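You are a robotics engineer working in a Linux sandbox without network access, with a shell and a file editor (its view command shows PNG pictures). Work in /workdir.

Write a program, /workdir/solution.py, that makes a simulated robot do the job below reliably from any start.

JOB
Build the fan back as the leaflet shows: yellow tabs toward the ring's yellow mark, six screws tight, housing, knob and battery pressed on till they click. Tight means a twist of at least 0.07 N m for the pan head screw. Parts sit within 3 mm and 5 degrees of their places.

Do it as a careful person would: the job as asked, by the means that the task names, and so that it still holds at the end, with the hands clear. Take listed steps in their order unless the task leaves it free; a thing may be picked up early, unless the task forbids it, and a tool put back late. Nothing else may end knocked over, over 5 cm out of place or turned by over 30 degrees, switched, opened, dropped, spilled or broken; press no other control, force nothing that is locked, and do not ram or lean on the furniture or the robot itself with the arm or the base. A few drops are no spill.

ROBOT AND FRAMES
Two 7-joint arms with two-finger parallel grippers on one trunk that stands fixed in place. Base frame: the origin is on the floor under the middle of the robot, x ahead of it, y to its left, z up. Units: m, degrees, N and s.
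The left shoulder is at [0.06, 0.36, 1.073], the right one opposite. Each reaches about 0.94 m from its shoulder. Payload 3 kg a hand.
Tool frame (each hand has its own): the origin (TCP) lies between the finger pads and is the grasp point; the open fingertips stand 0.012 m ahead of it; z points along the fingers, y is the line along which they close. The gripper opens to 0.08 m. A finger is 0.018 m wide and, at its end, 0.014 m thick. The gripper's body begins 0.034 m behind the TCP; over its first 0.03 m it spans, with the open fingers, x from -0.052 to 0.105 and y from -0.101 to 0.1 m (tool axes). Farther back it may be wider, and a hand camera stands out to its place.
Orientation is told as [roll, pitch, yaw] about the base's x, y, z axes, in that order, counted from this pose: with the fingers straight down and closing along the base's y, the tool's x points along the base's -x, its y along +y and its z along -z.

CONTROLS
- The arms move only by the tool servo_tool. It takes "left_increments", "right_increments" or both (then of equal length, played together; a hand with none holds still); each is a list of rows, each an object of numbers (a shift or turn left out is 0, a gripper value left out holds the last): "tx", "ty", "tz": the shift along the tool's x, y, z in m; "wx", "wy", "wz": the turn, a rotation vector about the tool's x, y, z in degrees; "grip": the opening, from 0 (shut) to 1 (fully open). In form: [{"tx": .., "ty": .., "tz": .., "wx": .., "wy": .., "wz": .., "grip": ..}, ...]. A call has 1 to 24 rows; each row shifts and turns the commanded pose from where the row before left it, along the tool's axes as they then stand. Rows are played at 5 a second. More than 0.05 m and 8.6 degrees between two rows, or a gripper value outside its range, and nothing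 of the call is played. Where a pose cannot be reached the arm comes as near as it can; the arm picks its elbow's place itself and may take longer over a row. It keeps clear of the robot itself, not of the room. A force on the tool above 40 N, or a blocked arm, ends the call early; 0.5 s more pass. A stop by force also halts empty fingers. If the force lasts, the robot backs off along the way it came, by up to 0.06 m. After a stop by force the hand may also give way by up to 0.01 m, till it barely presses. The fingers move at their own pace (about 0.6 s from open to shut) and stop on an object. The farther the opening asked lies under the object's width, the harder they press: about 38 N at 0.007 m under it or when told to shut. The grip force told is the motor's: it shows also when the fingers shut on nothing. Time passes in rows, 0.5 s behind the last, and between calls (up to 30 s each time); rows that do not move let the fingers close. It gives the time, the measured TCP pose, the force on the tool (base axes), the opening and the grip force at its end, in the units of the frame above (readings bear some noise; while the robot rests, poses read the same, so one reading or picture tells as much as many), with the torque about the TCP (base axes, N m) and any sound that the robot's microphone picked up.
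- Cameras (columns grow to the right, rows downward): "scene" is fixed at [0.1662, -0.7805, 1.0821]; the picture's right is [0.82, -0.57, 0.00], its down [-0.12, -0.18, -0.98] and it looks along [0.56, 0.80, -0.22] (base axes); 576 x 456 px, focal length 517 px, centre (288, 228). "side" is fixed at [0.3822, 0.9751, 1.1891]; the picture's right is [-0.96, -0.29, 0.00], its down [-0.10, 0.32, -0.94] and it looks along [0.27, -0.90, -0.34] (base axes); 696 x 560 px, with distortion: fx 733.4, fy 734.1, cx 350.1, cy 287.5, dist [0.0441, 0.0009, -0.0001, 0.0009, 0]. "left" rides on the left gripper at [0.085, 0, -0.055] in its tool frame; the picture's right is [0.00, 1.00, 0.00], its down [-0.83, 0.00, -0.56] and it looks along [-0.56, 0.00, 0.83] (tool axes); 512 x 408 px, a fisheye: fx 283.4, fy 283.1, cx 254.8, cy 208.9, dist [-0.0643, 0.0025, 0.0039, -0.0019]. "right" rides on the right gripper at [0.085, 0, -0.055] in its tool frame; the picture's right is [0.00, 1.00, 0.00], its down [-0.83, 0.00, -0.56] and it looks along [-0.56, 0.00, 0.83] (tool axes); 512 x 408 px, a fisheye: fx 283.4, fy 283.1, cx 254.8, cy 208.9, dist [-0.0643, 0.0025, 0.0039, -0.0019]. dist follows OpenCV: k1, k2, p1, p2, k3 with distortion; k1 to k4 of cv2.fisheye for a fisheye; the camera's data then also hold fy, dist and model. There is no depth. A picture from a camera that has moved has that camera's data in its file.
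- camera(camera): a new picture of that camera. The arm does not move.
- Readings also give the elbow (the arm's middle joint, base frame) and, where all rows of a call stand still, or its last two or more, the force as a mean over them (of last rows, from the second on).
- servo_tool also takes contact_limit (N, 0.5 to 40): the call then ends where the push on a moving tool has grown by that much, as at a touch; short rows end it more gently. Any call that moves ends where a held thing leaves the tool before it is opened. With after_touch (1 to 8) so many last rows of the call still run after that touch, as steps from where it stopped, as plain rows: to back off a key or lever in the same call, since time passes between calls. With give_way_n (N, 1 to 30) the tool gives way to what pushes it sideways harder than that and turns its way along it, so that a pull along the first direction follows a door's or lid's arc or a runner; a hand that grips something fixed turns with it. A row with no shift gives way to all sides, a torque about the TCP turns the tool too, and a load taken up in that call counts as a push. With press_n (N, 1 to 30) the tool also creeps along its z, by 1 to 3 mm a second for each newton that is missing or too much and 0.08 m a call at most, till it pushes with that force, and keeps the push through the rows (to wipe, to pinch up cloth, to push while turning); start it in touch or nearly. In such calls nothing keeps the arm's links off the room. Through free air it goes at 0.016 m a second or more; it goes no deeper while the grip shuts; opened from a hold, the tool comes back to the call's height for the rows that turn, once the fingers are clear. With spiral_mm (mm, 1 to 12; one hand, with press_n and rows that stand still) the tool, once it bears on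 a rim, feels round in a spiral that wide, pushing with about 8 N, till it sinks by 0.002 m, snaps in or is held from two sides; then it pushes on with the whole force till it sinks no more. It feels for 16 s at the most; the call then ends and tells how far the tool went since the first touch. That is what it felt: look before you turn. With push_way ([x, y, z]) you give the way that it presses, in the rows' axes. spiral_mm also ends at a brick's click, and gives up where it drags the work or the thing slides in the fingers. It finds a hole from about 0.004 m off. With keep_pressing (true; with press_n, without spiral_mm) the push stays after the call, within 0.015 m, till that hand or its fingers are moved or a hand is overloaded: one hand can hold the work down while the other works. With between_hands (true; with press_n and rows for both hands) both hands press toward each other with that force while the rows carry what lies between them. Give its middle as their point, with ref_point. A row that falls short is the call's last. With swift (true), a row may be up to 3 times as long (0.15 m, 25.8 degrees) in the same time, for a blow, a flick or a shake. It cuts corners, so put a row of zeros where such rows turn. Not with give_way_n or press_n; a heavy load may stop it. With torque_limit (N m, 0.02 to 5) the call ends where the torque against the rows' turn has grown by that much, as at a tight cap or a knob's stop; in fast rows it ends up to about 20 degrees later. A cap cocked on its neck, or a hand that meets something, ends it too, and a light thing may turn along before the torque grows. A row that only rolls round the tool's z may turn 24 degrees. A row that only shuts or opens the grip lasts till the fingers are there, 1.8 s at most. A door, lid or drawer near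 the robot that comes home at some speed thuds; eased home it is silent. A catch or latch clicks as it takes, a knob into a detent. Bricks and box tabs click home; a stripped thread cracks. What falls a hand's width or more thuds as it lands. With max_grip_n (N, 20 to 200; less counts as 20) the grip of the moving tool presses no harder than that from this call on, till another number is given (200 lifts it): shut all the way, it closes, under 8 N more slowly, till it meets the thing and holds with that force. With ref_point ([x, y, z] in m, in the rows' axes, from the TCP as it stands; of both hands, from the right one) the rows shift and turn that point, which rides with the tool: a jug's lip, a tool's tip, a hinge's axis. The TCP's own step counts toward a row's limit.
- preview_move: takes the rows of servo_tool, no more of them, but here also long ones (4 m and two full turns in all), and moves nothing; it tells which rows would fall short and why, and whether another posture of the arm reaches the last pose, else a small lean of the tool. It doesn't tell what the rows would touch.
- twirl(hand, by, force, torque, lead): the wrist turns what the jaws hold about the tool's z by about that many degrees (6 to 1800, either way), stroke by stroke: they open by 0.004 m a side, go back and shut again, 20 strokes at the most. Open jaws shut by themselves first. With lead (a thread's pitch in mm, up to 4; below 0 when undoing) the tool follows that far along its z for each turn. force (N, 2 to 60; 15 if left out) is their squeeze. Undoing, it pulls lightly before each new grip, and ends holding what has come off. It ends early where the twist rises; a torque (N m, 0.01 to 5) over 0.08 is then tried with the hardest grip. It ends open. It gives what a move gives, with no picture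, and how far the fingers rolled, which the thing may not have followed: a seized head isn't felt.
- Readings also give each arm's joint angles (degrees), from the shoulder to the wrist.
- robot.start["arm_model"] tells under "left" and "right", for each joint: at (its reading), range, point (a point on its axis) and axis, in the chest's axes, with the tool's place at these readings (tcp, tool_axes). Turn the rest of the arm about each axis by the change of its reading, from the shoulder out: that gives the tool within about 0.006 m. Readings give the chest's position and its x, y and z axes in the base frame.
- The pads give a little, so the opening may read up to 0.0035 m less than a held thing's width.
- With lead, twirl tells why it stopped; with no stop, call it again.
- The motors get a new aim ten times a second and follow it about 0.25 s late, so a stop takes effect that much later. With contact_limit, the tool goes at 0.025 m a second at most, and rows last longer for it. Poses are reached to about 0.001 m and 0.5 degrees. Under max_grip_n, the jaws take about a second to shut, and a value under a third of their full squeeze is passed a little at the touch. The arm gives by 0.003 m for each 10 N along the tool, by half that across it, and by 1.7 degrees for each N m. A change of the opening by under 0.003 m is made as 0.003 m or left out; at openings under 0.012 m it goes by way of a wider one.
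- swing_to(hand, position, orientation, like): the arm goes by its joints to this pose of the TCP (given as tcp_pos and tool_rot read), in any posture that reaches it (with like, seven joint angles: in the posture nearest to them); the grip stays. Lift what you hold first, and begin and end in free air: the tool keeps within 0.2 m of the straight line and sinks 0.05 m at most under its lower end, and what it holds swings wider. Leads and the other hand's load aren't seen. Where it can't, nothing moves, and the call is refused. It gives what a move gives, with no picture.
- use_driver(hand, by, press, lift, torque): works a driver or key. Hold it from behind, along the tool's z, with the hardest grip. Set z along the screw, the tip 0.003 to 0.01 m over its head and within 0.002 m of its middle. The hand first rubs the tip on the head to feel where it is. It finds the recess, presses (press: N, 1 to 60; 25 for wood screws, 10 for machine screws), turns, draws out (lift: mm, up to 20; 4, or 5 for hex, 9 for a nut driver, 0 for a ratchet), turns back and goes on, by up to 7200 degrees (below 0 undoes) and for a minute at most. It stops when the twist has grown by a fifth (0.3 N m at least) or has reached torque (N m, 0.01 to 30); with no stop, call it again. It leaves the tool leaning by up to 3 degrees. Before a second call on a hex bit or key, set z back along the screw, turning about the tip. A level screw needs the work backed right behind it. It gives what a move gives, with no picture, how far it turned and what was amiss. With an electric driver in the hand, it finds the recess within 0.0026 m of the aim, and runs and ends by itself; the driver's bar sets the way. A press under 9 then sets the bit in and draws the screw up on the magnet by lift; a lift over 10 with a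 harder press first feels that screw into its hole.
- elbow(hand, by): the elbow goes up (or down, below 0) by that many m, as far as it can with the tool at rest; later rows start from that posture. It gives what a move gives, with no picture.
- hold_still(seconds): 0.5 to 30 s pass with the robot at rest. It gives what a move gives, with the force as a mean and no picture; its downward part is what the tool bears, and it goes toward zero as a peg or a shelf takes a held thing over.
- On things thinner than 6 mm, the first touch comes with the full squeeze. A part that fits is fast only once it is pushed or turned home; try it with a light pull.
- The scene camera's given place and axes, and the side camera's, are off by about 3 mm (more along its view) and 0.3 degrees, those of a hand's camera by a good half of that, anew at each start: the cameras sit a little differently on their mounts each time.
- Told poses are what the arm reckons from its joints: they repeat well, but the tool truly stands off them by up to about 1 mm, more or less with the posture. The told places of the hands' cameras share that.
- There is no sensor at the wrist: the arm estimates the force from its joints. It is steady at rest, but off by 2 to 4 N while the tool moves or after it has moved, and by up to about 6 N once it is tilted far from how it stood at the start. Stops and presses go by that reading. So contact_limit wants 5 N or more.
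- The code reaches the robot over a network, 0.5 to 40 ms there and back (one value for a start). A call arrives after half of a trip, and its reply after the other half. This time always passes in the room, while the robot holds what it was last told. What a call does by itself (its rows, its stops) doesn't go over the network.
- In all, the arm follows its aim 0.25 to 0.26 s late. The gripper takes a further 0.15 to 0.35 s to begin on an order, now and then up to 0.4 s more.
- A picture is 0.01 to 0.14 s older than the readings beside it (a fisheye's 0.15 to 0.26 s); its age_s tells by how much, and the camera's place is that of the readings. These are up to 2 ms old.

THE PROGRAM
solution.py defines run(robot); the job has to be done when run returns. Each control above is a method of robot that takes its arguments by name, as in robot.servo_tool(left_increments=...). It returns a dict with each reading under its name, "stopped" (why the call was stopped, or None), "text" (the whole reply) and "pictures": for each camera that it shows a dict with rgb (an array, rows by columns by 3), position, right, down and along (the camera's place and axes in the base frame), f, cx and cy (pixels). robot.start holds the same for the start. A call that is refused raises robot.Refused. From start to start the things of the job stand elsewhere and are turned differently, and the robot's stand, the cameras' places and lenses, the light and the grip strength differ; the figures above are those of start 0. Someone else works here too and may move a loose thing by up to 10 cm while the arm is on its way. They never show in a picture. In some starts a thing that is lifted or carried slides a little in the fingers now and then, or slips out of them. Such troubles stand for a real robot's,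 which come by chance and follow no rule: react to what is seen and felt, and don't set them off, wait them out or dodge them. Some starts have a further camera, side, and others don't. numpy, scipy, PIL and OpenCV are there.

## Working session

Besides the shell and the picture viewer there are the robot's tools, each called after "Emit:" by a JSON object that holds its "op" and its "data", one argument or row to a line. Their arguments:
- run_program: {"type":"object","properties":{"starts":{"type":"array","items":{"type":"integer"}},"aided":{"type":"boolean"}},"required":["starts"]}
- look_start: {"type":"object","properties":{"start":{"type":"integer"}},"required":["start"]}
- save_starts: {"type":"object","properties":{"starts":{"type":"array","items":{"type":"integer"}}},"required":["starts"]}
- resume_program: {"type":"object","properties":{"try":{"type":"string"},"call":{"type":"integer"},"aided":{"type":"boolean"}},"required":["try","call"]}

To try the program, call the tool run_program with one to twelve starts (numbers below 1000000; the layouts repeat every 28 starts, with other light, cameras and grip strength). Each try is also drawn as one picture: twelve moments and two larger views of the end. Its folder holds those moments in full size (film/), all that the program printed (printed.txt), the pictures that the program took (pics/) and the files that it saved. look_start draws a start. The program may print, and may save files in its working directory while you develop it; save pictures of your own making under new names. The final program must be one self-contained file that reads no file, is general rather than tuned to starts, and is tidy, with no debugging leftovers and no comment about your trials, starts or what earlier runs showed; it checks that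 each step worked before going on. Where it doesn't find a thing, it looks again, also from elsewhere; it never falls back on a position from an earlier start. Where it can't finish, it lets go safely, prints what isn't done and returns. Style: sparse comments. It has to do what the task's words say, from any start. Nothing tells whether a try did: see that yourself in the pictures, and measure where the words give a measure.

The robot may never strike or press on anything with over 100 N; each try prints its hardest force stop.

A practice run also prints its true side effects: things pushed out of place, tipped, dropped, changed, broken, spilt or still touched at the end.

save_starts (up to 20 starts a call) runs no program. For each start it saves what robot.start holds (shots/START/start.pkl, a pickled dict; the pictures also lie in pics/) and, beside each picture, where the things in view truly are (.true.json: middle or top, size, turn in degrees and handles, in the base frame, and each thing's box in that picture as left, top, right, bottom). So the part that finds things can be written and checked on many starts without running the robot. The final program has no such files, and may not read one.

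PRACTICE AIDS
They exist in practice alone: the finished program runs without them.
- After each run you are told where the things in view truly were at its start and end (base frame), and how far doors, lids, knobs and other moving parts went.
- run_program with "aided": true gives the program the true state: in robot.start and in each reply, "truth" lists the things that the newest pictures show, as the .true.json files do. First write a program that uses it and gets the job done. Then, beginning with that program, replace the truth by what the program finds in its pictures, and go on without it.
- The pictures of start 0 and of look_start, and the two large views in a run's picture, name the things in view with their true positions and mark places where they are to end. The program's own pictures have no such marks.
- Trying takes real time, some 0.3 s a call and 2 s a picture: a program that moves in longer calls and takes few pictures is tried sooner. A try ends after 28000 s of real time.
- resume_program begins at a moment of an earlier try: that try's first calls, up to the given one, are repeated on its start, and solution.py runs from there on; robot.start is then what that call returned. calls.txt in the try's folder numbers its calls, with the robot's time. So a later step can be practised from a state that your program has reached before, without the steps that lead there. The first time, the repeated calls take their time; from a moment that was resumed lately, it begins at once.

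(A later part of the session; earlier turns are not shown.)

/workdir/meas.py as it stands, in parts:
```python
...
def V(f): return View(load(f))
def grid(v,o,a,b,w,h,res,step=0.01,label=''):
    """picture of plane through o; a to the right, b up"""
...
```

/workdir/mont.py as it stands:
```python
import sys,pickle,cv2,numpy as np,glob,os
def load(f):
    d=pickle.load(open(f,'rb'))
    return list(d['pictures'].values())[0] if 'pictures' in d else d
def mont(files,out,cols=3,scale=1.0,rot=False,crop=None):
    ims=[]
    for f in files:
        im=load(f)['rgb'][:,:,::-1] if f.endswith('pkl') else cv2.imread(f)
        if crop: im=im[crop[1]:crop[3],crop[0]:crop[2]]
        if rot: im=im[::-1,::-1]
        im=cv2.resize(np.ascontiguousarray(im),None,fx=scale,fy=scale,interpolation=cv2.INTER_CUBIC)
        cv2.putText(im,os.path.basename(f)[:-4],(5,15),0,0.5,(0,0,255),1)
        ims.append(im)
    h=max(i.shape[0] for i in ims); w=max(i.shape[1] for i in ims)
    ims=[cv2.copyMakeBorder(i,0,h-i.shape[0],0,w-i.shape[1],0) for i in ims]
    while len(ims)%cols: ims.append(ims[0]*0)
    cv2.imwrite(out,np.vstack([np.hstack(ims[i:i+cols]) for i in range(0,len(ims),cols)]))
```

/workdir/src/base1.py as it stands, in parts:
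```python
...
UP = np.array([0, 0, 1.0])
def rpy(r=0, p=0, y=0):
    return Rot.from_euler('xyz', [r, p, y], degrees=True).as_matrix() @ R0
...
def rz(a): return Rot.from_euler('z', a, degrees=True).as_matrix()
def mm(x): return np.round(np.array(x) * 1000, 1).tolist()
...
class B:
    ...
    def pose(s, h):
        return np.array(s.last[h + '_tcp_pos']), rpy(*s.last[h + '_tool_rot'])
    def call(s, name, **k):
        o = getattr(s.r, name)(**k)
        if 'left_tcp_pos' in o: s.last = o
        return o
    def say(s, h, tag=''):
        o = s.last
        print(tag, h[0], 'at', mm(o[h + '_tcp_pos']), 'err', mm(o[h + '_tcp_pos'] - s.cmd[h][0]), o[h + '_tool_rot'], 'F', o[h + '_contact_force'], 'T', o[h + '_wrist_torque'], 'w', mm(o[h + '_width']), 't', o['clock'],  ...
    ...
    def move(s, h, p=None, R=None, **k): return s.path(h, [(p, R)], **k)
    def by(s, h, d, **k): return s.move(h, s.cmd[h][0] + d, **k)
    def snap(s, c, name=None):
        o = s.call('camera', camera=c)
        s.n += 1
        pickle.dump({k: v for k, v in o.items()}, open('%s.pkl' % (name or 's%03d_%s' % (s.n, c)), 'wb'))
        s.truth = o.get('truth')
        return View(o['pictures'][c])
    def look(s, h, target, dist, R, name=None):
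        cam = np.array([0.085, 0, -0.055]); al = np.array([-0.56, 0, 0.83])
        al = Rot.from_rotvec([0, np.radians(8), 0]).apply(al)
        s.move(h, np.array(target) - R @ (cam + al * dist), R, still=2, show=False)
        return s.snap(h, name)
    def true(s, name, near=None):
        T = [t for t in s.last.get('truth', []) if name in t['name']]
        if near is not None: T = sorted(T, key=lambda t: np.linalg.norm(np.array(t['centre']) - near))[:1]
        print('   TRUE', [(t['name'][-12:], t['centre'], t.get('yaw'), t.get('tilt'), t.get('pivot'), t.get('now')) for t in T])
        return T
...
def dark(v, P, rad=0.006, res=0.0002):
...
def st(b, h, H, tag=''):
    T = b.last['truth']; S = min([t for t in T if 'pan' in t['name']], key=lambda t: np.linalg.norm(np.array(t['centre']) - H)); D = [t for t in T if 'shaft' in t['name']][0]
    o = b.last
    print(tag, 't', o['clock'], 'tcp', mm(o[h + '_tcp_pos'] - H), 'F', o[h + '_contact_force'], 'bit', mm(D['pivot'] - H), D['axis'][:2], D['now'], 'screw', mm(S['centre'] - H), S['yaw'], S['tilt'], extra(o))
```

Emit:
{"op": "resume_program", "data": {
  "try": "007_start17",
  "call": 74,
  "aided": true
}}

```text
start 17: the program ran to its end; ended at 119 s after 26 calls; force stops 0; side effects: fb drivers power is still touched; picture: runs/008_start17/film.png
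truly, at the start (base frame, m): domed wire guard middle [0.524, 0.42, 0.787], turned 9.0 degrees; short carry handle middle [0.63, -0.156, 0.773], turned -131.0 degrees; pan head screw middle [0.601, -0.239, 0.754], turned 30.0 degrees; pan head screw middle [0.488, -0.253, 0.754], turned -35.0 degrees; pan head screw middle [0.461, -0.345, 0.754], turned -91.0 degrees; pan head screw middle [0.74, -0.038, 0.753], turned 5.0 degrees; pan head screw middle [0.728, -0.139, 0.754], turned -19.0 degrees; pan head screw middle [0.398, -0.286, 0.753], turned -108.0 degrees; control housing middle [0.566, -0.35, 0.766], turned -106.0 degrees; ribbed speed knob middle [0.373, -0.328, 0.758], turned 162.0 degrees; small battery middle [0.439, -0.162, 0.772], turned 81.0 degrees; electric cross screwdriver middle [0.679, -0.283, 0.909], turned -90.0 degrees; cross screwdriver middle [0.68, -0.366, 0.851], turned -90.0 degrees; way bar (green end pushed in: it drives in; red: o middle [0.674, -0.283, 0.858], slid to 0.005 (shut -0.005, open 0.005); rim ring middle [0.555, 0.05, 0.778], turned -90.0 degrees; electric cross screwdriver shaft middle [0.68, -0.283, 0.805], turned to -0.0 degrees (shut 0.0, open 360.0)
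truly, at the end (base frame, m): domed wire guard middle [0.524, 0.42, 0.787], turned 9.0 degrees; short carry handle middle [0.63, -0.156, 0.773], turned -131.0 degrees; pan head screw middle [0.601, -0.239, 0.754], turned 30.0 degrees; pan head screw middle [0.488, -0.253, 0.754], turned -35.0 degrees; pan head screw middle [0.461, -0.345, 0.754], turned -91.0 degrees; pan head screw middle [0.74, -0.038, 0.753], turned 5.0 degrees; pan head screw middle [0.728, -0.139, 0.754], turned -19.0 degrees; pan head screw middle [0.51, -0.215, 0.771], turned 150.0 degrees; control housing middle [0.566, -0.35, 0.766], turned -106.0 degrees; ribbed speed knob middle [0.373, -0.328, 0.758], turned 162.0 degrees; small battery middle [0.439, -0.162, 0.772], turned 81.0 degrees; electric cross screwdriver middle [0.509, -0.215, 0.938], turned -90.0 degrees; way bar (green end pushed in: it drives in; red: o middle [0.505, -0.215, 0.888], slid to 0.005 (shut -0.005, open 0.005); electric cross screwdriver shaft middle [0.51, -0.215, 0.835], turned to -4444.2 degrees (shut 0.0, open 360.0); rim ring middle [0.555, 0.05, 0.778], turned -90.0 degrees; cross screwdriver middle [0.68, -0.366, 0.851], turned -90.0 degrees
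truly, parts that move: way bar (green end pushed in: it drives in; red: o slides from -5 (shut) to 5 (open) mm: 5 at the start, 5 to 5 on the way, 5 at the end; electric cross screwdriver shaft turns from 0 (shut) to 360 (open) degrees: -0 at the start, -4444.2 to -0 on the way, -4444.2 at the end
0, 1.0, -2.0] [-0.01, 0.0] -0.0 screw [0.0, 0.0, -9.0] -159.0 3 
7 t 106.0 tcp [-0.7, 0.6, 192.5] F [-1.6, 1.6, 5.7] bit [0.0, 1.0, -2.0] [-0.01, 0.0] -52.4 screw [0.0, 0.0, -9.0] -166.0 3 
8 t 106.8 tcp [-0.6, 0.3, 191.9] F [-1.5, 1.8, 6.4] bit [0.0, 0.0, -3.0] [-0.01, 0.0] -211.9 screw [0.0, 0.0, -9.0] 62.0 0 
9 t 107.5 tcp [-0.3, 0.4, 191.8] F [-2.0, 1.8, 9.7] bit [0.0, 0.0, -3.0] [0.0, 0.0] -467.3 screw [0.0, 0.0, -9.0] 167.0 0 
10 t 108.2 tcp [-0.2, 0.5, 191.8] F [-2.0, 2.6, 11.8] bit [0.0, 0.0, -3.0] [0.0, 0.0] -852.9 screw [0.0, 0.0, -9.0] 141.0 0 
hold t 109.8 tcp [-0.3, 0.4, 191.8] F [-1.7, 2.9, 11.6] bit [0.0, 0.0, -3.0] [0.0, 0.0] -1921.2 screw [0.0, 0.0, -9.0] 153.0 0 
hold t 111.3 tcp [-0.4, 0.3, 191.8] F [-1.7, 2.6, 11.5] bit [0.0, 0.0, -3.0] [0.0, 0.0] -2942.6 screw [0.0, 0.0, -9.0] -148.0 0 
hold t 112.8 tcp [-0.4, 0.3, 191.8] F [-1.9, 2.1, 10.5] bit [0.0, 0.0, -3.0] [0.0, 0.0] -3970.8 screw [0.0, 0.0, -9.0] -96.0 0 
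up t 113.5 tcp [-0.2, 0.4, 191.9] F [-1.7, 2.6, 6.3] bit [0.0, 0.0, -3.0] [0.0, 0.0] -4323.4 screw [0.0, 0.0, -9.0] -89.0 1 
up t 114.3 tcp [-0.4, 0.2, 191.9] F [-1.4, 2.8, 1.2] bit [0.0, 0.0, -3.0] [-0.01, 0.0] -4444.2 screw [0.0, 0.0, -9.0] 151.0 0 
up t 115.0 tcp [-0.7, 0.0, 192.8] F [-1.4, 2.8, -1.9] bit [0.0, 0.0, -2.0] [-0.01, 0.0] -4444.2 screw [0.0, 0.0, -9.0] 150.0 0 
up t 115.7 tcp [-0.4, -0.1, 195.4] F [-1.3, 2.0, -3.1] bit [0.0, 0.0, 0.0] [-0.01, 0.0] -4444.2 screw [0.0, 0.0, -9.0] 150.0 0 
up t 116.4 tcp [-0.4, -0.1, 196.8] F [-0.7, 2.8, -2.9] bit [0.0, 0.0, 2.0] [-0.01, 0.0] -4444.2 screw [0.0, 0.0, -9.0] 150.0 0 
up t 117.2 tcp [-0.6, 0.0, 198.7] F [-0.4, 3.0, -2.7] bit [0.0, 0.0, 4.0] [-0.01, 0.0] -4444.2 screw [0.0, 0.0, -9.0] 150.0 0 
up t 117.9 tcp [-0.6, -0.3, 200.4] F [-0.1, 3.4, -2.3] bit [0.0, 0.0, 5.0] [-0.01, 0.0] -4444.2 screw [0.0, 0.0, -9.0] 150.0 0 
up t 118.6 tcp [-0.6, -0.2, 200.4] F [-0.1, 3.4, -2.4] bit [0.0, 0.0, 5.0] [-0.01, 0.0] -4444.2 screw [0.0, 0.0, -9.0] 150.0 0 
 r at [509.4, -215.2, 980.3] err [-0.2, -0.3, -12.2] [0.1, 0.0, 0.2] F [-0.1, 3.4, -2.3] T [-0.34, -0.2, -0.14] w 41.9 t 119.3 right hand out of reach, approached as far as the arm can: row 1 (row 1: the arm would meet the other arm; short by 0.01 m and 0.0 degrees)
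up t 119.3 tcp [-0.6, -0.2, 200.3] F [-0.1, 3.4, -2.3] bit [0.0, 0.0, 5.0] [-0.01, 0.0] -4444.2 screw [0.0, 0.0, -9.0] 150.0 0 right hand out of reach, approached as far as the arm can: row 1 (row 1: the arm would meet the other arm; short by 0.01 m and 0.0 degrees)
```

```bash
cd /workdir
cat src/cam.py src/base1.py > solution.py; cat >> solution.py <<'E'
def run(robot):
    b = B(robot); h = 'right'
    H = np.array([.51, -.215, .78])
    b.by('left', [0, .2, .05], show=False)
    b.by(h, [-.001, 0, -.003], show=False)
    b.by(h, [0, 0, -.0065], step=.001, show=False); st(b, h, H, 'light')
    b.call('hold_still', seconds=2)
    b.by(h, [0, 0, .004], step=.0005, show=False); st(b, h, H, 'up')
    b.by(h, [0, 0, .005], step=.001, show=False); st(b, h, H, 'up')
    o = b.call('use_driver', hand=h, by=360, press=6, lift=12); b.cmd[h] = b.pose(h); st(b, h, H, 'use')
    b.by(h, UP * .08, show=False)
    b.move(h, [.6793, -.2827, 1.03], rpy(), show=False)
    b.move(h, [.6793, -.2827, .951], rpy(), step=.005, contact_limit=12)
    b.move(h, grip=1, show=False)
    b.by(h, UP * .08, show=False)
    b.move(h, [.68, -.366, 1.03], rpy(0, 0, 90), show=False)
    b.move(h, [.68, -.366, .93], step=.02, show=False)
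    b.move(h, grip=0)
    b.by(h, UP * .12, step=.02, show=False)
    b.move(h, [.55, -.366, 1.05], show=False)
    b.move(h, H + UP * .25, rpy(0, 0, 30), show=False)
    b.move(h, H + UP * (.174 + .005), step=.02); b.snap('left'); b.true('cross')
    o = b.call('use_driver', hand=h, by=90, press=6, lift=12); b.cmd[h] = b.pose(h); b.say(h)
    b.by(h, UP * .02, step=.002, show=False); b.snap('left'); b.true('pan', H)
E
```

```text
(no output)
```

Emit:
{"op": "resume_program", "data": {
  "try": "007_start17",
  "call": 74,
  "aided": true
}}

```text
start 17: the program ran to its end; ended at 257 s after 23 calls; force stops 0; side effects: fb drivers pz is still touched; picture: runs/009_start17/film.png
truly, at the start (base frame, m): domed wire guard middle [0.524, 0.42, 0.787], turned 9.0 degrees; short carry handle middle [0.63, -0.156, 0.773], turned -131.0 degrees; pan head screw middle [0.601, -0.239, 0.754], turned 30.0 degrees; pan head screw middle [0.488, -0.253, 0.754], turned -35.0 degrees; pan head screw middle [0.461, -0.345, 0.754], turned -91.0 degrees; pan head screw middle [0.74, -0.038, 0.753], turned 5.0 degrees; pan head screw middle [0.728, -0.139, 0.754], turned -19.0 degrees; pan head screw middle [0.398, -0.286, 0.753], turned -108.0 degrees; control housing middle [0.566, -0.35, 0.766], turned -106.0 degrees; ribbed speed knob middle [0.373, -0.328, 0.758], turned 162.0 degrees; small battery middle [0.439, -0.162, 0.772], turned 81.0 degrees; electric cross screwdriver middle [0.679, -0.283, 0.909], turned -90.0 degrees; cross screwdriver middle [0.68, -0.366, 0.851], turned -90.0 degrees; way bar (green end pushed in: it drives in; red: o middle [0.674, -0.283, 0.858], slid to 0.005 (shut -0.005, open 0.005); rim ring middle [0.555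, 0.05, 0.778], turned -90.0 degrees; electric cross screwdriver shaft middle [0.68, -0.283, 0.805], turned to -0.0 degrees (shut 0.0, open 360.0)
truly, at the end (base frame, m): domed wire guard middle [0.524, 0.42, 0.787], turned 9.0 degrees; short carry handle middle [0.63, -0.156, 0.773], turned -131.0 degrees; pan head screw middle [0.601, -0.239, 0.754], turned 30.0 degrees; pan head screw middle [0.488, -0.253, 0.754], turned -35.0 degrees; pan head screw middle [0.461, -0.345, 0.754], turned -91.0 degrees; pan head screw middle [0.74, -0.038, 0.753], turned 5.0 degrees; pan head screw middle [0.728, -0.139, 0.754], turned -19.0 degrees; pan head screw middle [0.51, -0.215, 0.771], turned -50.0 degrees; control housing middle [0.566, -0.35, 0.766], turned -106.0 degrees; ribbed speed knob middle [0.373, -0.328, 0.758], turned 162.0 degrees; small battery middle [0.439, -0.162, 0.772], turned 81.0 degrees; cross screwdriver middle [0.51, -0.215, 0.892], turned -139.0 degrees; rim ring middle [0.555, 0.05, 0.778], turned -90.0 degrees; electric cross screwdriver middle [0.677, -0.282, 0.909], turned -90.0 degrees; way bar (green end pushed in: it drives in; red: o middle [0.673, -0.282, 0.858], slid to 0.005 (shut -0.005, open 0.005); electric cross screwdriver shaft middle [0.68, -0.282, 0.805], turned to -600.7 degrees (shut 0.0, open 360.0)
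truly, parts that move: way bar (green end pushed in: it drives in; red: o slides from -5 (shut) to 5 (open) mm: 5 at the start, 5 to 5 on the way, 5 at the end; electric cross screwdriver shaft turns from 0 (shut) to 360 (open) degrees: -0 at the start, -600.7 to -0 on the way, -600.7 at the end
light t 103.7 tcp [-0.7, 0.2, 192.9] F [-1.3, 2.4, 0.8] bit [0.0, 0.0, -2.0] [-0.01, 0.0] -0.0 screw [0.0, 0.0, -9.0] -159.0 2 
up t 108.5 tcp [-0.8, -0.3, 195.1] F [-1.2, 3.4, -2.3] bit [0.0, 0.0, 0.0] [-0.01, 0.0] -0.0 screw [0.0, 0.0, -9.0] -159.0 0 
up t 110.2 tcp [-0.8, -0.8, 199.8] F [-1.1, 2.5, -2.2] bit [0.0, 0.0, 5.0] [-0.01, 0.0] -0.0 screw [0.0, 0.0, -9.0] -159.0 0 
use t 204.1 tcp [-1.4, 2.0, 193.6] F [1.0, -0.3, -2.9] bit [0.0, 1.0, -2.0] [-0.01, 0.01] -600.7 screw [0.0, 0.0, -9.0] -20.0 5 turned: 0.0 / stopped: the bit has found no recess
 r at [678.8, -281.7, 951.1] err [-0.5, 1.0, 0.1] [-0.1, -0.2, -0.1] F [0.7, 1.8, -1.8] T [-0.2, -0.08, 0.03] w 41.9 t 210.6 
 r at [679.9, -365.5, 930.8] err [-0.1, 0.5, 0.8] [-0.1, 0.1, 90.1] F [-0.5, 2.7, 1.7] T [-0.28, -0.1, 0.05] w 27.0 t 218.8 
 r at [509.9, -215.1, 959.3] err [-0.1, -0.1, 0.3] [0.0, -0.2, 30.0] F [-0.2, 1.7, 0.8] T [-0.25, -0.09, 0.05] w 27.0 t 225.1 
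   TRUE [(' screwdriver', [0.51, -0.215, 0.88], -150.0, 1, None, None), (' screwdriver', [0.677, -0.282, 0.909], -90.0, 2, None, None), ('driver shaft', [0.68, -0.282, 0.805], None, None, [0.681, -0.282, 0.756], -600.7)]
 r at [511.7, -216.1, 952.7] err [0.0, 0.0, 0.0] [0.9, -0.6, 41.1] F [0.5, 0.0, 0.0] T [-0.06, -0.07, -0.17] w 27.0 t 254.4 turned: 89.0
   TRUE [('n head screw', [0.51, -0.215, 0.771], -50.0, 0, None, None)]
```

```bash
cd /workdir
cat src/cam.py src/base1.py > solution.py; cat >> solution.py <<'E'
def run(robot):
    b = B(robot); h = 'right'; l = 'left'
    H = np.array([.51, -.215, .78]); C = np.array([.555, .05, .789]); G = np.array([.524, .42, .75])
    b.by(h, UP * .15, show=False); b.move(h, [.5, -.25, .98], rpy(), grip=1, show=False)
    b.move(l, [0.5, 0.3, 1.0], rpy(0, 0, 0), show=False)
    b.move(l, [0.33, 0.42, .95], rpy(0, -30, 0), show=False)
    b.move(l, [0.33, 0.42, .83], rpy(0, -45, 0), still=2, show=False); b.snap(l, 'gside')
    b.move(l, [0.36, 0.42, .95], rpy(0, -20, 0), show=False)
    v = b.look(l, G + UP * .07, .2, rpy(0, 15, 0), 'gtop')
    T = [dark(v, G + rz(9) @ [-.07, s * .045, .07], .008) for s in (1, -1)]
    yaw = np.degrees(np.arctan2(*(T[0] - T[1])[1::-1])) - 90; G2 = (T[0] + T[1]) / 2 - rz(yaw) @ [-.07, 0, .07]; print(yaw, mm(G2), mm(np.linalg.norm(T[0] - T[1])))
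    b.move(l, G + UP * .11, rpy(0, 0, yaw), grip=.7, show=False)
    b.move(l, G + UP * .06, step=.003, contact_limit=6)
    b.by(l, UP * .001, show=False); b.move(l, grip=0); z = b.pose(l)[0][2] - .75
    b.by(l, UP * .1, step=.02, still=2); b.snap(l, 'gheld')
    b.move(l, C + UP * (z + .05), rpy(0, 0, -90), show=False)
    b.move(l, C + UP * (z + .01), step=.02, still=2); b.snap(l, 'gover'); b.true('guard')
    b.move(l, C + UP * (z - .005), step=.002, contact_limit=6); print('z', z)
    b.move(l, grip=.7); b.true('guard')
    b.by(l, UP * .1, show=False)
    b.look(l, C, .22, rpy(0, 20, -60), 'on1')
    b.move(l, [.45, .35, 1.0], rpy(0, 0, -60), show=False)
    S = C + [-.0919, -.0919, .0015]
    R = rpy(0, 0, 45); off = R @ [-.003, 0, .012]
    b.move(h, H + UP * .04 - off, R, grip=.25, show=False)
    b.move(h, H - UP * .0065 - off, step=.01); b.move(h, grip=0); p, Q = b.pose(h); tip = Q.T @ (H - UP * .018 - p); print('tip', mm(tip))
    b.by(h, UP * .02, step=.005, show=False); b.by(h, UP * .1, show=False)
    b.move(h, S + UP * .09 - R @ tip, show=False)
    b.move(h, S + UP * .012 - R @ tip, step=.01, contact_limit=8, still=2); v = b.snap(h, 'above'); print(mm(dark(v, S, .004) - S))
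    b.move(h, S - UP * .008 - R @ tip, step=.001, contact_limit=5); p, Q = b.pose(h); print('tip', mm(p + Q @ tip - S)); b.true('pan', S)
    o = b.call('servo_tool', right_increments=[{'tz': 0.}] * 5, press_n=5, spiral_mm=3); b.say(h, 'spiral'); b.cmd[h] = b.pose(h); p, Q = b.pose(h); print('tip', mm(p + Q @ tip - S)); b.true('pan', S)
    b.snap(h, 'in')
    b.move(h, grip=.2, show=False); b.true('pan', S)
    b.by(h, UP * .03, step=.01, still=2, show=False); b.snap(h, 'out'); b.true('pan', S); b.true('guard'); b.true('rim')
E
```

```text
(no output)
```

Emit:
{"op": "resume_program", "data": {
  "try": "006_start17",
  "call": 63,
  "aided": true
}}

```text
start 17: the program ran to its end; ended at 140 s after 38 calls; force stops 0; side effects: none; picture: runs/010_start17/film.png
truly, at the start (base frame, m): domed wire guard middle [0.524, 0.42, 0.787], turned 9.0 degrees; short carry handle middle [0.63, -0.156, 0.773], turned -131.0 degrees; pan head screw middle [0.601, -0.239, 0.754], turned 30.0 degrees; pan head screw middle [0.488, -0.253, 0.754], turned -35.0 degrees; pan head screw middle [0.461, -0.345, 0.754], turned -91.0 degrees; pan head screw middle [0.74, -0.038, 0.753], turned 5.0 degrees; pan head screw middle [0.728, -0.139, 0.754], turned -19.0 degrees; pan head screw middle [0.398, -0.286, 0.753], turned -108.0 degrees; control housing middle [0.566, -0.35, 0.766], turned -106.0 degrees; ribbed speed knob middle [0.373, -0.328, 0.758], turned 162.0 degrees; small battery middle [0.439, -0.162, 0.772], turned 81.0 degrees; electric cross screwdriver middle [0.679, -0.283, 0.909], turned -90.0 degrees; cross screwdriver middle [0.68, -0.366, 0.851], turned -90.0 degrees; way bar (green end pushed in: it drives in; red: o middle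 [0.674, -0.283, 0.858], slid to 0.005 (shut -0.005, open 0.005); rim ring middle [0.555, 0.05, 0.778], turned -90.0 degrees; electric cross screwdriver shaft middle [0.68, -0.283, 0.805], turned to -0.0 degrees (shut 0.0, open 360.0)
truly, at the end (base frame, m): domed wire guard middle [0.556, 0.05, 0.822], turned -90.0 degrees; short carry handle middle [0.63, -0.156, 0.773], turned -131.0 degrees; pan head screw middle [0.601, -0.239, 0.754], turned 30.0 degrees; pan head screw middle [0.488, -0.253, 0.754], turned -35.0 degrees; pan head screw middle [0.461, -0.345, 0.754], turned -91.0 degrees; pan head screw middle [0.74, -0.038, 0.753], turned 5.0 degrees; pan head screw middle [0.728, -0.139, 0.754], turned -19.0 degrees; pan head screw middle [0.464, -0.042, 0.792], turned -162.0 degrees; control housing middle [0.566, -0.35, 0.766], turned -106.0 degrees; ribbed speed knob middle [0.373, -0.328, 0.758], turned 162.0 degrees; small battery middle [0.439, -0.162, 0.772], turned 81.0 degrees; rim ring middle [0.556, 0.05, 0.778], turned -90.0 degrees; way bar (green end pushed in: it drives in; red: o middle [0.674, -0.283, 0.858], slid to 0.005 (shut -0.005, open 0.005); electric cross screwdriver shaft middle [0.68, -0.283, 0.805], turned to -0.0 degrees (shut 0.0, open 360.0); electric cross screwdriver middle [0.679, -0.283, 0.909], turned -90.0 degrees; leaflet middle [0.888, -0.017, 0.883], turned -86.0 degrees
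truly, parts that move: way bar (green end pushed in: it drives in; red: o slides from -5 (shut) to 5 (open) mm: 5 at the start, 5 to 5 on the way, 5 at the end; electric cross screwdriver shaft turns from 0 (shut) to 360 (open) degrees: -0 at the start, -0 to -0 on the way, -0 at the end
 left hand out of reach, approached as far as the arm can: row 1 (row 1: the arm would meet the robot's body; short by 0.026 m and 0.0 degrees)
9.560418842190018 [524.3, 418.0, 750.0] 91.0
 l at [524.0, 420.7, 820.5] err [0.0, 0.7, 10.5] [0.0, -0.2, 9.6] F [1.1, -1.4, 0.7] T [0.19, 0.12, -0.05] w 56.0 t 98.2 stopped in row 16 (left hand): TOUCH
 l at [524.0, 420.7, 821.2] err [0.0, 0.0, -0.3] [0.0, -0.2, 9.5] F [0.7, -0.8, 1.2] T [0.18, 0.33, -0.02] w 35.8 t 100.6 
 l at [524.5, 420.9, 921.4] err [0.5, 0.2, -0.1] [0.0, -0.3, 9.6] F [0.9, -1.1, -3.6] T [0.1, 0.1, -0.1] w 35.8 t 102.5 
 l at [557.3, 50.5, 868.7] err [2.3, 0.5, -1.5] [-0.2, 0.0, -89.6] F [1.0, -0.3, -3.5] T [-0.01, 0.14, 0.02] w 35.8 t 107.2 
   TRUE [('d wire guard', [0.557, 0.051, 0.835], -90.0, 0, None, None)]
 l at [557.4, 49.6, 856.2] err [2.4, -0.4, 1.0] [-0.1, 0.2, -89.7] F [1.0, -0.6, 1.1] T [0.16, 0.32, -0.06] w 35.8 t 109.3 
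z 0.07120000000000004
 l at [557.4, 49.6, 856.3] err [2.4, -0.4, 1.1] [-0.1, 0.1, -89.7] F [0.7, -0.4, 0.6] T [0.04, 0.13, 0.13] w 55.8 t 111.3 
   TRUE [('d wire guard', [0.557, 0.05, 0.822], -90.0, 0, None, None)]
 r at [507.9, -217.1, 785.8] err [0.0, 0.0, 0.3] [0.0, 0.2, 45.0] F [1.3, 2.7, 2.7] T [-0.34, -0.04, 0.06] w 20.0 t 120.6 
 r at [507.9, -217.1, 785.7] err [0.0, 0.0, 0.2] [0.0, 0.2, 45.0] F [1.3, 2.6, 2.7] T [-0.34, -0.04, 0.06] w 7.8 t 121.7 
tip [-3.1, 0.0, 23.7]
 r at [461.3, -44.4, 827.0] err [0.4, -0.3, 0.8] [0.1, 0.0, 45.0] F [0.8, 1.7, 2.6] T [-0.17, -0.08, 0.06] w 7.8 t 129.7 
[4.7, 0.4, 0.0]
 r at [460.7, -44.4, 816.0] err [-0.2, -0.3, 9.8] [0.1, 0.0, 45.0] F [-0.2, 3.2, 3.2] T [-0.29, -0.24, 0.08] w 7.8 t 133.1 stopped in row 14 (right hand): TOUCH
tip [-0.3, -0.3, 1.8]
   TRUE [('n head screw', [0.463, -0.042, 0.802], -158.0, 1, None, None)]
spiral r at [461.3, -45.2, 806.2] err [0.6, -0.8, -9.8] [0.1, 0.0, 45.0] F [-0.1, 2.1, 3.9] T [-0.21, -0.05, -0.01] w 7.8 t 137.1 the right tool went since the first touch: [0.0004, -0.0007, -0.0098] / stopped in row 5 (right hand): it sank and bears again, or is held from two sides; the commanded pose is now the measured one
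tip [0.3, -1.1, -8.0]
   TRUE [('n head screw', [0.464, -0.042, 0.793], -162.0, 4, None, None)]
   TRUE [('n head screw', [0.464, -0.042, 0.792], -162.0, 0, None, None)]
   TRUE [('n head screw', [0.464, -0.042, 0.792], -162.0, 0, None, None)]
   TRUE [('d wire guard', [0.556, 0.05, 0.822], -90.0, 0, None, None)]
   TRUE [('rim ring', [0.556, 0.05, 0.778], -90.0, 0, None, None)]
```

```bash
cd /workdir && tail -1 runs/010_start17/calls.txt; python3 -c "
from meas import *
r='runs/010_start17/'
mont([r+x+'.pkl' for x in 'gheld gover on1 above in out'.split()],'v/b.png',3,1,True)
a=grid(V(r+'gside.pkl'),[.524,.42,.75+.04],[0,-1,0],[0,0,1],.3,.12,.0002,.01,'z0=40')
b=cv2.imread('v/b.png'); cv2.imwrite('v/a.png',np.vstack([b[:,:1500],a[:,:1500]]))
"
cat src/cam.py src/base1.py > solution.py; cat >> solution.py <<'E'
def run(robot):
    b = B(robot); h = 'right'; l = 'left'
    H = np.array([.464, -.042, .801])
    b.by(h, UP * .2, show=False)
    R = rpy(0, -35, 0); D = np.array([.679, -.283, .955])
    b.move(h, D - R[:, 2] * .08, R, grip=1, show=False)
    b.move(h, D, step=0.02, contact_limit=8)
    b.move(h, grip=0); p, Q = b.pose(h); tip = Q.T @ ([.68, -.283, .756] - p); print(mm(tip))
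    b.by(h, UP * .1, step=.02, show=False, still=2); b.snap(h, 'a')
    R = rpy(0, -35, 40)
    b.move(h, H + UP * .08 - R @ tip, R, show=False)
    b.move(h, H + UP * .005 - R @ tip, step=.02, still=2); b.snap(h, 'b'); b.snap('scene'); b.snap('side')
    st(b, h, H)
    b.by(h, [0, 0, -.005], show=False); st(b, h, H)
    for i in range(16):
        b.by(h, [0, 0, -.001], show=False); st(b, h, H, i); print('    T', b.last['right_wrist_torque'])
    for i in range(3):
        b.call('hold_still', seconds=1); st(b, h, H, 'hold'); print('    T', b.last['right_wrist_torque'])
    b.by(h, [0, 0, .03], show=False, step=.005, still=2); st(b, h, H, 'up'); b.snap(h, 'c')
E
```

```text
101 140.0 s cameraTraceback (most recent call last):
  File "<string>", line 6, in <module>
    b=cv2.imread('v/b.png'); cv2.imwrite('v/a.png',np.vstack([b[:,:1500],a[:,:1500]]))
                                                   ~~~~~~~~~^^^^^^^^^^^^^^^^^^^^^^^^^
    return _nx.concatenate(arrs, 0, dtype=dtype, casting=casting)
           ~~~~~~~~~~~~~~~^^^^^^^^^^^^^^^^^^^^^^^^^^^^^^^^^^^^^^^
ValueError: all the input array dimensions except for the concatenation axis must match exactly, but along dimension 1, the array at index 0 has size 1500 and the array at index 1 has size 1499
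```

View /workdir/v/a.png

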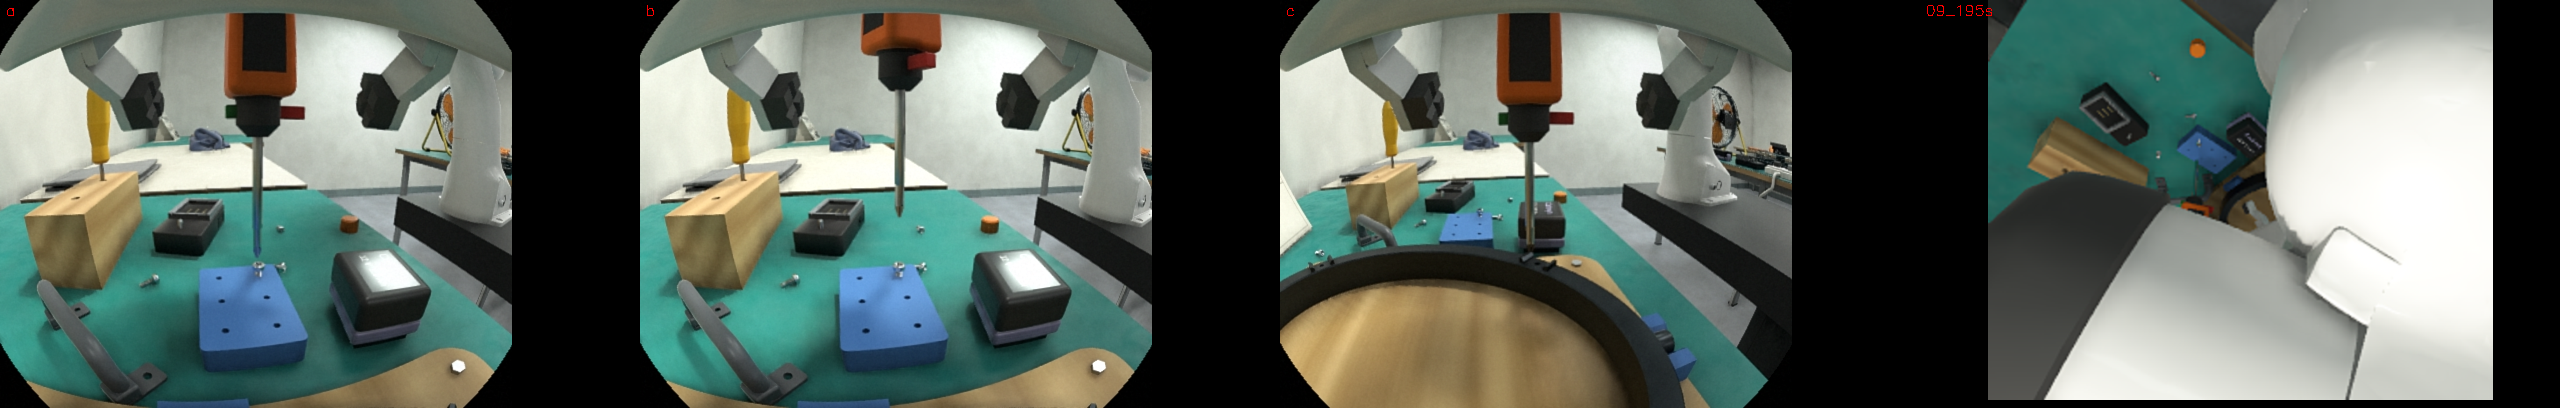

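Emit:
{"op": "resume_program", "data": {
  "try": "010_start17",
  "call": 101,
  "aided": true
}}

```text
start 17: the program ran to its end; ended at 175 s after 33 calls; force stops 0; side effects: fb drivers power is still touched; fb guard does not stay where it was left; fb ring does not stay where it was left; fb screw6 does not stay where it was left; picture: runs/011_start17/film.png
truly, at the start (base frame, m): domed wire guard middle [0.524, 0.42, 0.787], turned 9.0 degrees; short carry handle middle [0.63, -0.156, 0.773], turned -131.0 degrees; pan head screw middle [0.601, -0.239, 0.754], turned 30.0 degrees; pan head screw middle [0.488, -0.253, 0.754], turned -35.0 degrees; pan head screw middle [0.461, -0.345, 0.754], turned -91.0 degrees; pan head screw middle [0.74, -0.038, 0.753], turned 5.0 degrees; pan head screw middle [0.728, -0.139, 0.754], turned -19.0 degrees; pan head screw middle [0.398, -0.286, 0.753], turned -108.0 degrees; control housing middle [0.566, -0.35, 0.766], turned -106.0 degrees; ribbed speed knob middle [0.373, -0.328, 0.758], turned 162.0 degrees; small battery middle [0.439, -0.162, 0.772], turned 81.0 degrees; electric cross screwdriver middle [0.679, -0.283, 0.909], turned -90.0 degrees; cross screwdriver middle [0.68, -0.366, 0.851], turned -90.0 degrees; way bar (green end pushed in: it drives in; red: o middle [0.674, -0.283, 0.858], slid to 0.005 (shut -0.005, open 0.005); rim ring middle [0.555, 0.05, 0.778], turned -90.0 degrees; electric cross screwdriver shaft middle [0.68, -0.283, 0.805], turned to -0.0 degrees (shut 0.0, open 360.0)
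truly, at the end (base frame, m): domed wire guard middle [0.555, 0.052, 0.832], turned -90.0 degrees; short carry handle middle [0.63, -0.156, 0.773], turned -131.0 degrees; pan head screw middle [0.601, -0.239, 0.754], turned 30.0 degrees; pan head screw middle [0.488, -0.253, 0.754], turned -35.0 degrees; pan head screw middle [0.74, -0.038, 0.753], turned 5.0 degrees; pan head screw middle [0.728, -0.139, 0.754], turned -19.0 degrees; pan head screw middle [0.461, -0.04, 0.807], turned -113.0 degrees; control housing middle [0.566, -0.35, 0.766], turned -106.0 degrees; ribbed speed knob middle [0.373, -0.328, 0.758], turned 162.0 degrees; small battery middle [0.439, -0.162, 0.772], turned 81.0 degrees; electric cross screwdriver middle [0.461, -0.041, 0.966], turned -48.0 degrees; way bar (green end pushed in: it drives in; red: o middle [0.458, -0.044, 0.916], slid to 0.005 (shut -0.005, open 0.005); electric cross screwdriver shaft middle [0.462, -0.04, 0.862], turned to -2501.0 degrees (shut 0.0, open 360.0); rim ring middle [0.553, 0.05, 0.788], turned -90.0 degrees; cross screwdriver middle [0.68, -0.366, 0.851], turned -90.0 degrees
truly, parts that move: way bar (green end pushed in: it drives in; red: o slides from -5 (shut) to 5 (open) mm: 5 at the start, 5 to 5 on the way, 5 at the end; electric cross screwdriver shaft turns from 0 (shut) to 360 (open) degrees: -0 at the start, -2501.1 to -0 on the way, -2501 at the end
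.0] -160.0 0 
    T [-0.26, -0.06, 0.06]
4 t 160.8 tcp [-2.2, -0.2, 196.6] F [1.1, 1.1, 4.9] bit [0.0, 0.0, -2.0] [-0.01, 0.0] -63.9 screw [0.0, 0.0, -9.0] 136.0 0 
    T [-0.25, -0.1, 0.06]
5 t 161.5 tcp [-2.4, -0.1, 196.2] F [1.1, 0.8, 7.0] bit [0.0, 0.0, -3.0] [-0.01, 0.0] -289.7 screw [0.0, 0.0, -10.0] -88.0 0 
    T [-0.32, -0.1, 0.07]
6 t 162.2 tcp [-2.4, 0.0, 195.5] F [1.0, 0.3, 7.9] bit [0.0, 0.0, -3.0] [-0.01, 0.0] -573.5 screw [0.0, 0.0, -10.0] -10.0 0 
    T [-0.36, -0.11, 0.06]
7 t 162.9 tcp [-2.7, 0.1, 195.2] F [1.8, 0.9, 8.6] bit [0.0, 0.0, -4.0] [-0.01, 0.0] -900.1 screw [0.0, 0.0, -11.0] 27.0 0 
    T [-0.15, -0.26, 0.09]
8 t 163.7 tcp [-2.5, -0.1, 193.9] F [1.3, 1.2, 6.7] bit [0.0, 0.0, -5.0] [-0.01, 0.0] -1108.9 screw [0.0, 0.0, -11.0] -172.0 0 
    T [-0.21, -0.28, 0.0]
9 t 164.4 tcp [-3.1, -0.3, 193.0] F [2.5, 2.5, 6.5] bit [0.0, 0.0, -6.0] [-0.01, 0.0] -1434.3 screw [0.0, 0.0, -12.0] -137.0 0 
    T [0.1, -0.62, 0.02]
10 t 165.1 tcp [-3.1, 0.1, 192.1] F [0.9, 0.4, 9.1] bit [0.0, 0.0, -6.0] [-0.01, 0.0] -1810.7 screw [0.0, 0.0, -12.0] -153.0 0 
    T [-0.4, -0.31, 0.0]
11 t 165.8 tcp [-2.5, 0.4, 191.7] F [1.5, 2.4, 8.3] bit [0.0, 0.0, -7.0] [-0.01, 0.0] -2225.6 screw [0.0, 0.0, -13.0] 160.0 0 
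    T [0.06, -0.55, 0.05]
12 t 166.6 tcp [-3.3, 0.1, 191.7] F [0.7, 2.7, 12.6] bit [0.0, 0.0, -7.0] [-0.02, 0.0] -2501.1 screw [0.0, 0.0, -13.0] -114.0 0 heard: click
    T [-0.18, -0.48, 0.45]
13 t 167.3 tcp [-3.2, 0.3, 191.7] F [0.8, 2.2, 15.0] bit [0.0, 0.0, -7.0] [-0.02, 0.0] -2501.1 screw [0.0, 0.0, -13.0] -113.0 0 
    T [-0.13, -0.61, 0.55]
14 t 168.0 tcp [-3.2, 0.7, 191.5] F [0.4, 1.2, 18.7] bit [0.0, 0.0, -7.0] [-0.01, 0.01] -2501.1 screw [0.0, 0.0, -13.0] -113.0 0 
    T [-0.33, -0.45, 0.6]
15 t 168.7 tcp [-3.7, 0.6, 191.5] F [-0.1, 0.2, 23.4] bit [0.0, 0.0, -7.0] [-0.02, 0.0] -2501.1 screw [0.0, 0.0, -13.0] -113.0 0 
    T [-0.53, -0.33, 0.62]
hold t 170.3 tcp [-3.8, 0.7, 191.6] F [-0.4, 0.2, 23.3] bit [0.0, 0.0, -7.0] [-0.02, 0.0] -2501.1 screw [0.0, 0.0, -13.0] -113.0 0 
    T [-0.53, -0.33, 0.63]
hold t 171.8 tcp [-3.9, 0.7, 191.5] F [1.2, 2.1, 20.7] bit [0.0, 0.0, -7.0] [-0.02, 0.0] -2501.1 screw [0.0, 0.0, -13.0] -113.0 0 
    T [-0.07, -0.66, 0.59]
hold t 173.3 tcp [-3.9, 0.7, 191.5] F [1.2, 2.1, 20.6] bit [0.0, 0.0, -7.0] [-0.02, 0.0] -2501.0 screw [0.0, 0.0, -13.0] -113.0 0 
    T [-0.08, -0.67, 0.59]
up t 175.4 tcp [-2.7, 0.0, 210.9] F [0.5, 5.1, -7.7] bit [-2.0, 2.0, 12.0] [0.0, -0.01] -2501.0 screw [-3.0, 2.0, 6.0] -113.0 4
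```

```bash
cd /workdir
python3 -c "
from meas import *
r='runs/010_start17/'
mont([r+x+'.pkl' for x in 'gheld on1 above in out'.split()]+['runs/011_start17/%s.pkl'%x for x in 'b'],'v/b.png',3,1,True)
a=grid(V(r+'gside.pkl'),[.524,.42,.75+.04],[0,-1,0],[0,0,1],.3,.12,.0002,.01,'z0=40')
b=cv2.imread('v/b.png'); cv2.imwrite('v/a.png',np.vstack([b[:,:1490],a[:,:1490]]))
"
```

```text
(no output)
```

View /workdir/v/a.png

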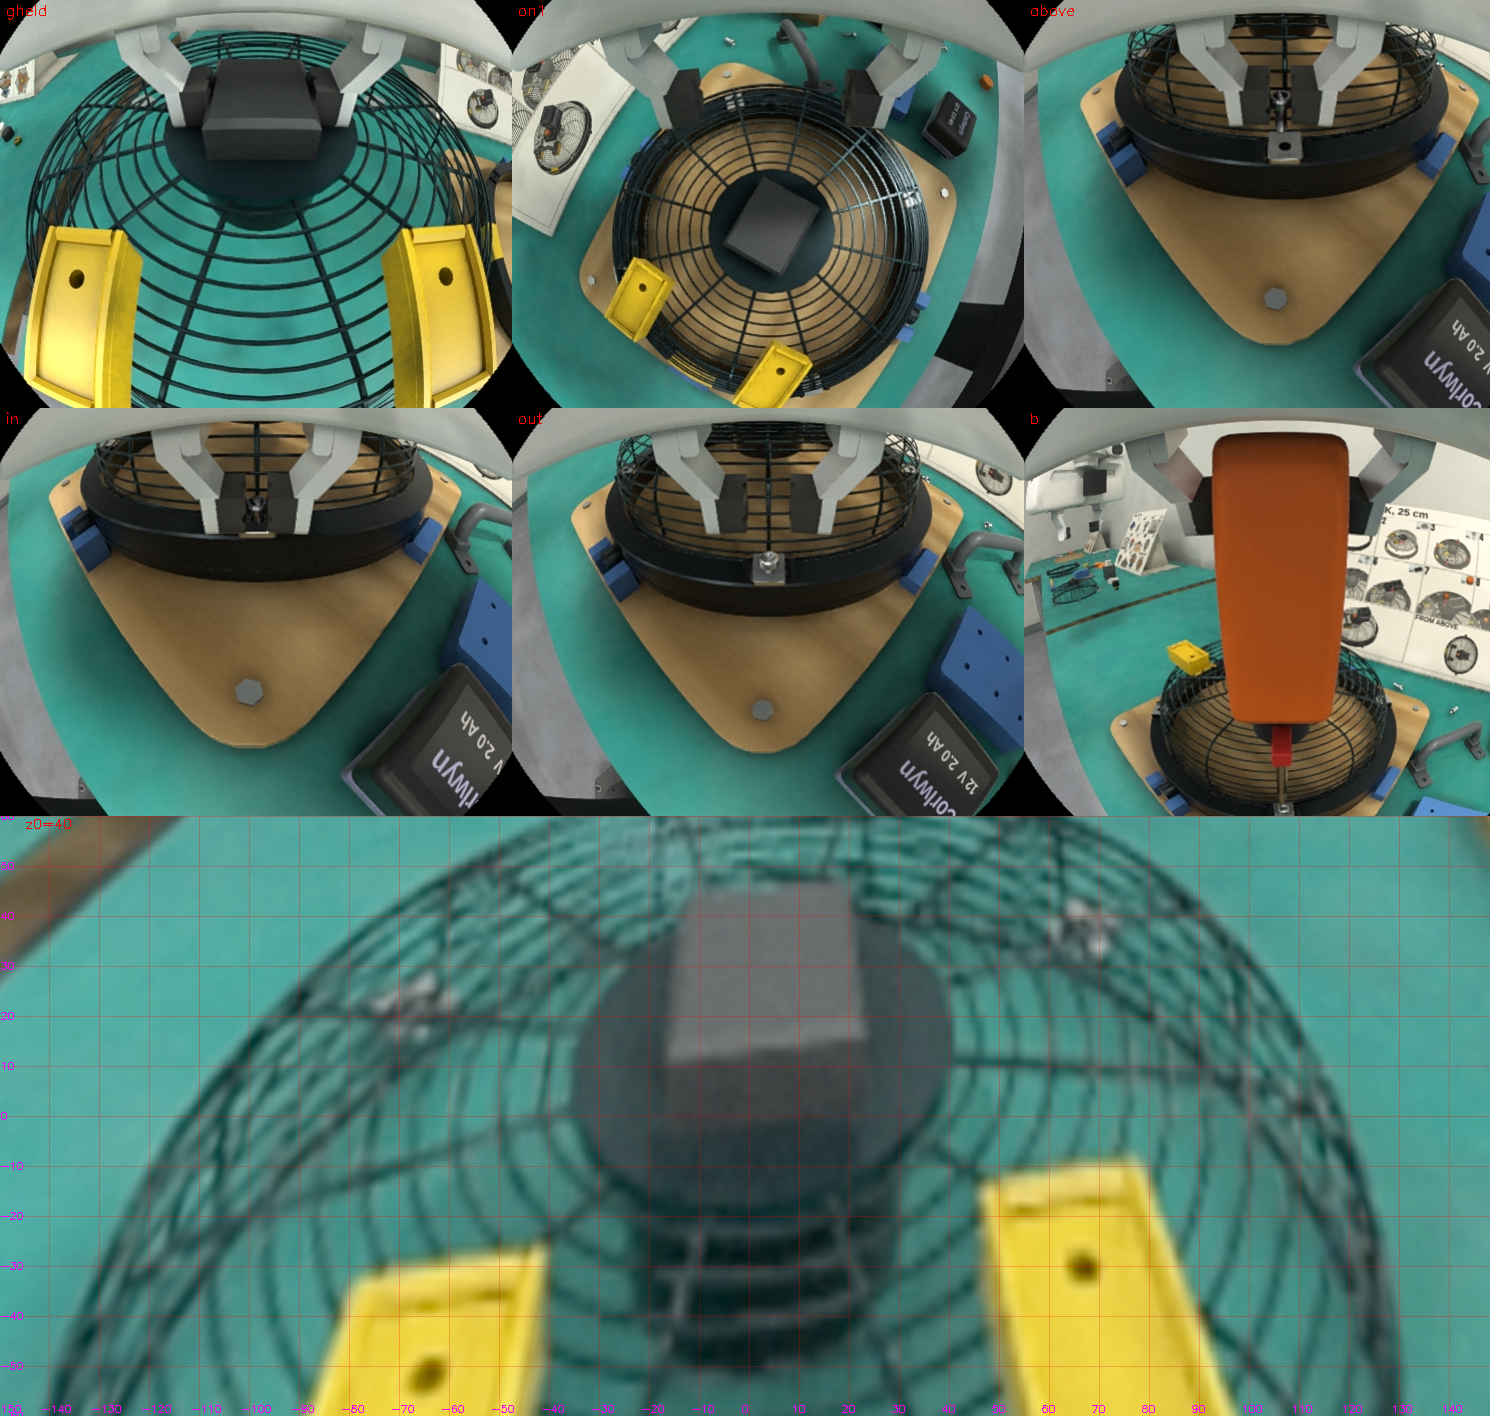

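```bash
cd /workdir && cat src/cam.py src/base1.py > solution.py; cat >> solution.py <<'E'
def run(robot):
    b = B(robot); h = 'right'; l = 'left'
    C = np.array([.556, .05, .785])
    b.by(h, UP * .15, show=False)
    b.move(h, [.45, -.25, .97], rpy(), grip=1, show=False)
    b.move(l, [.556, .3, .95], rpy(0, -50, -90), show=False)
    b.move(l, [.556, .27, .86], rpy(0, -50, -90), still=2); b.snap(l, 'gside')
    b.move(l, [.556, .3, 1.0], rpy(0, -50, -90), show=False)
    b.move(l, [.5, .05, .985], rpy(0, -75, -90))
    for name, P, yaw, z in [('housing', [.566, -.35], -106 + 180, .768), ('battery', [.439, -.162], 81, .785), ('knob', [.373, -.328], 72, .769), ('handle', np.array([.63, -.156]) + rz(-131)[:2, 0] * -.011, -131 + 90, .796)]:
        R = rpy(0, 0, yaw)
        if name == 'housing': R = Rot.from_euler('y', -0, degrees=True).as_matrix() @ R; P = np.array(P) + rz(-106)[:2, 0] * .035; R = rpy(0, -20, yaw); z = .772
        b.move(h, [.45, -.25, 1.0], R, grip=1, show=False)
        if name != 'housing': b.move(h, [*P, 1.0], R, show=False)
        b.move(h, [*P, z + .06], R, still=2, show=False, contact_limit=10 if name == 'housing' else 30); b.snap(h, name + '_pre')
        if name == 'handle': b.move(h, grip=.4, show=False)
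        b.move(h, [*P, z], R, step=.01, contact_limit=8, show=False)
        b.move(h, grip=0); p = b.cmd[h][0].copy()
        b.by(h, UP * .06, still=2, show=False); b.snap(h, name + '_held')
        b.move(h, [.5, -.22, .88], show=False)
        b.move(h, [.5, -.22, .96], show=False)
        for i, (zz, r) in enumerate([(.935, rpy(0, 0, 0)), (.935, rpy(0, 0, 90)), (1.0, rpy(0, -45, 90))]):
            if name == 'housing': r = r @ Rot.from_euler('y', -20, degrees=True).as_matrix()
            b.move(h, [.5, -.1, zz], r, still=2, show=False); b.snap(l, name + str(i)); b.true(name)
        b.move(h, [.5, -.22, .96], R, show=False)
        b.move(h, [.5, -.22, .88], show=False)
        b.move(h, p + UP * .06, R, show=False)
        b.move(h, p, R, step=.01, contact_limit=8, show=False)
        b.move(h, grip=1 if name != 'handle' else .4, show=False)
        b.by(h, UP * .06, show=False)
        b.move(h, [.5, -.22, .88], show=False)
E
```

```text
(no output)
```

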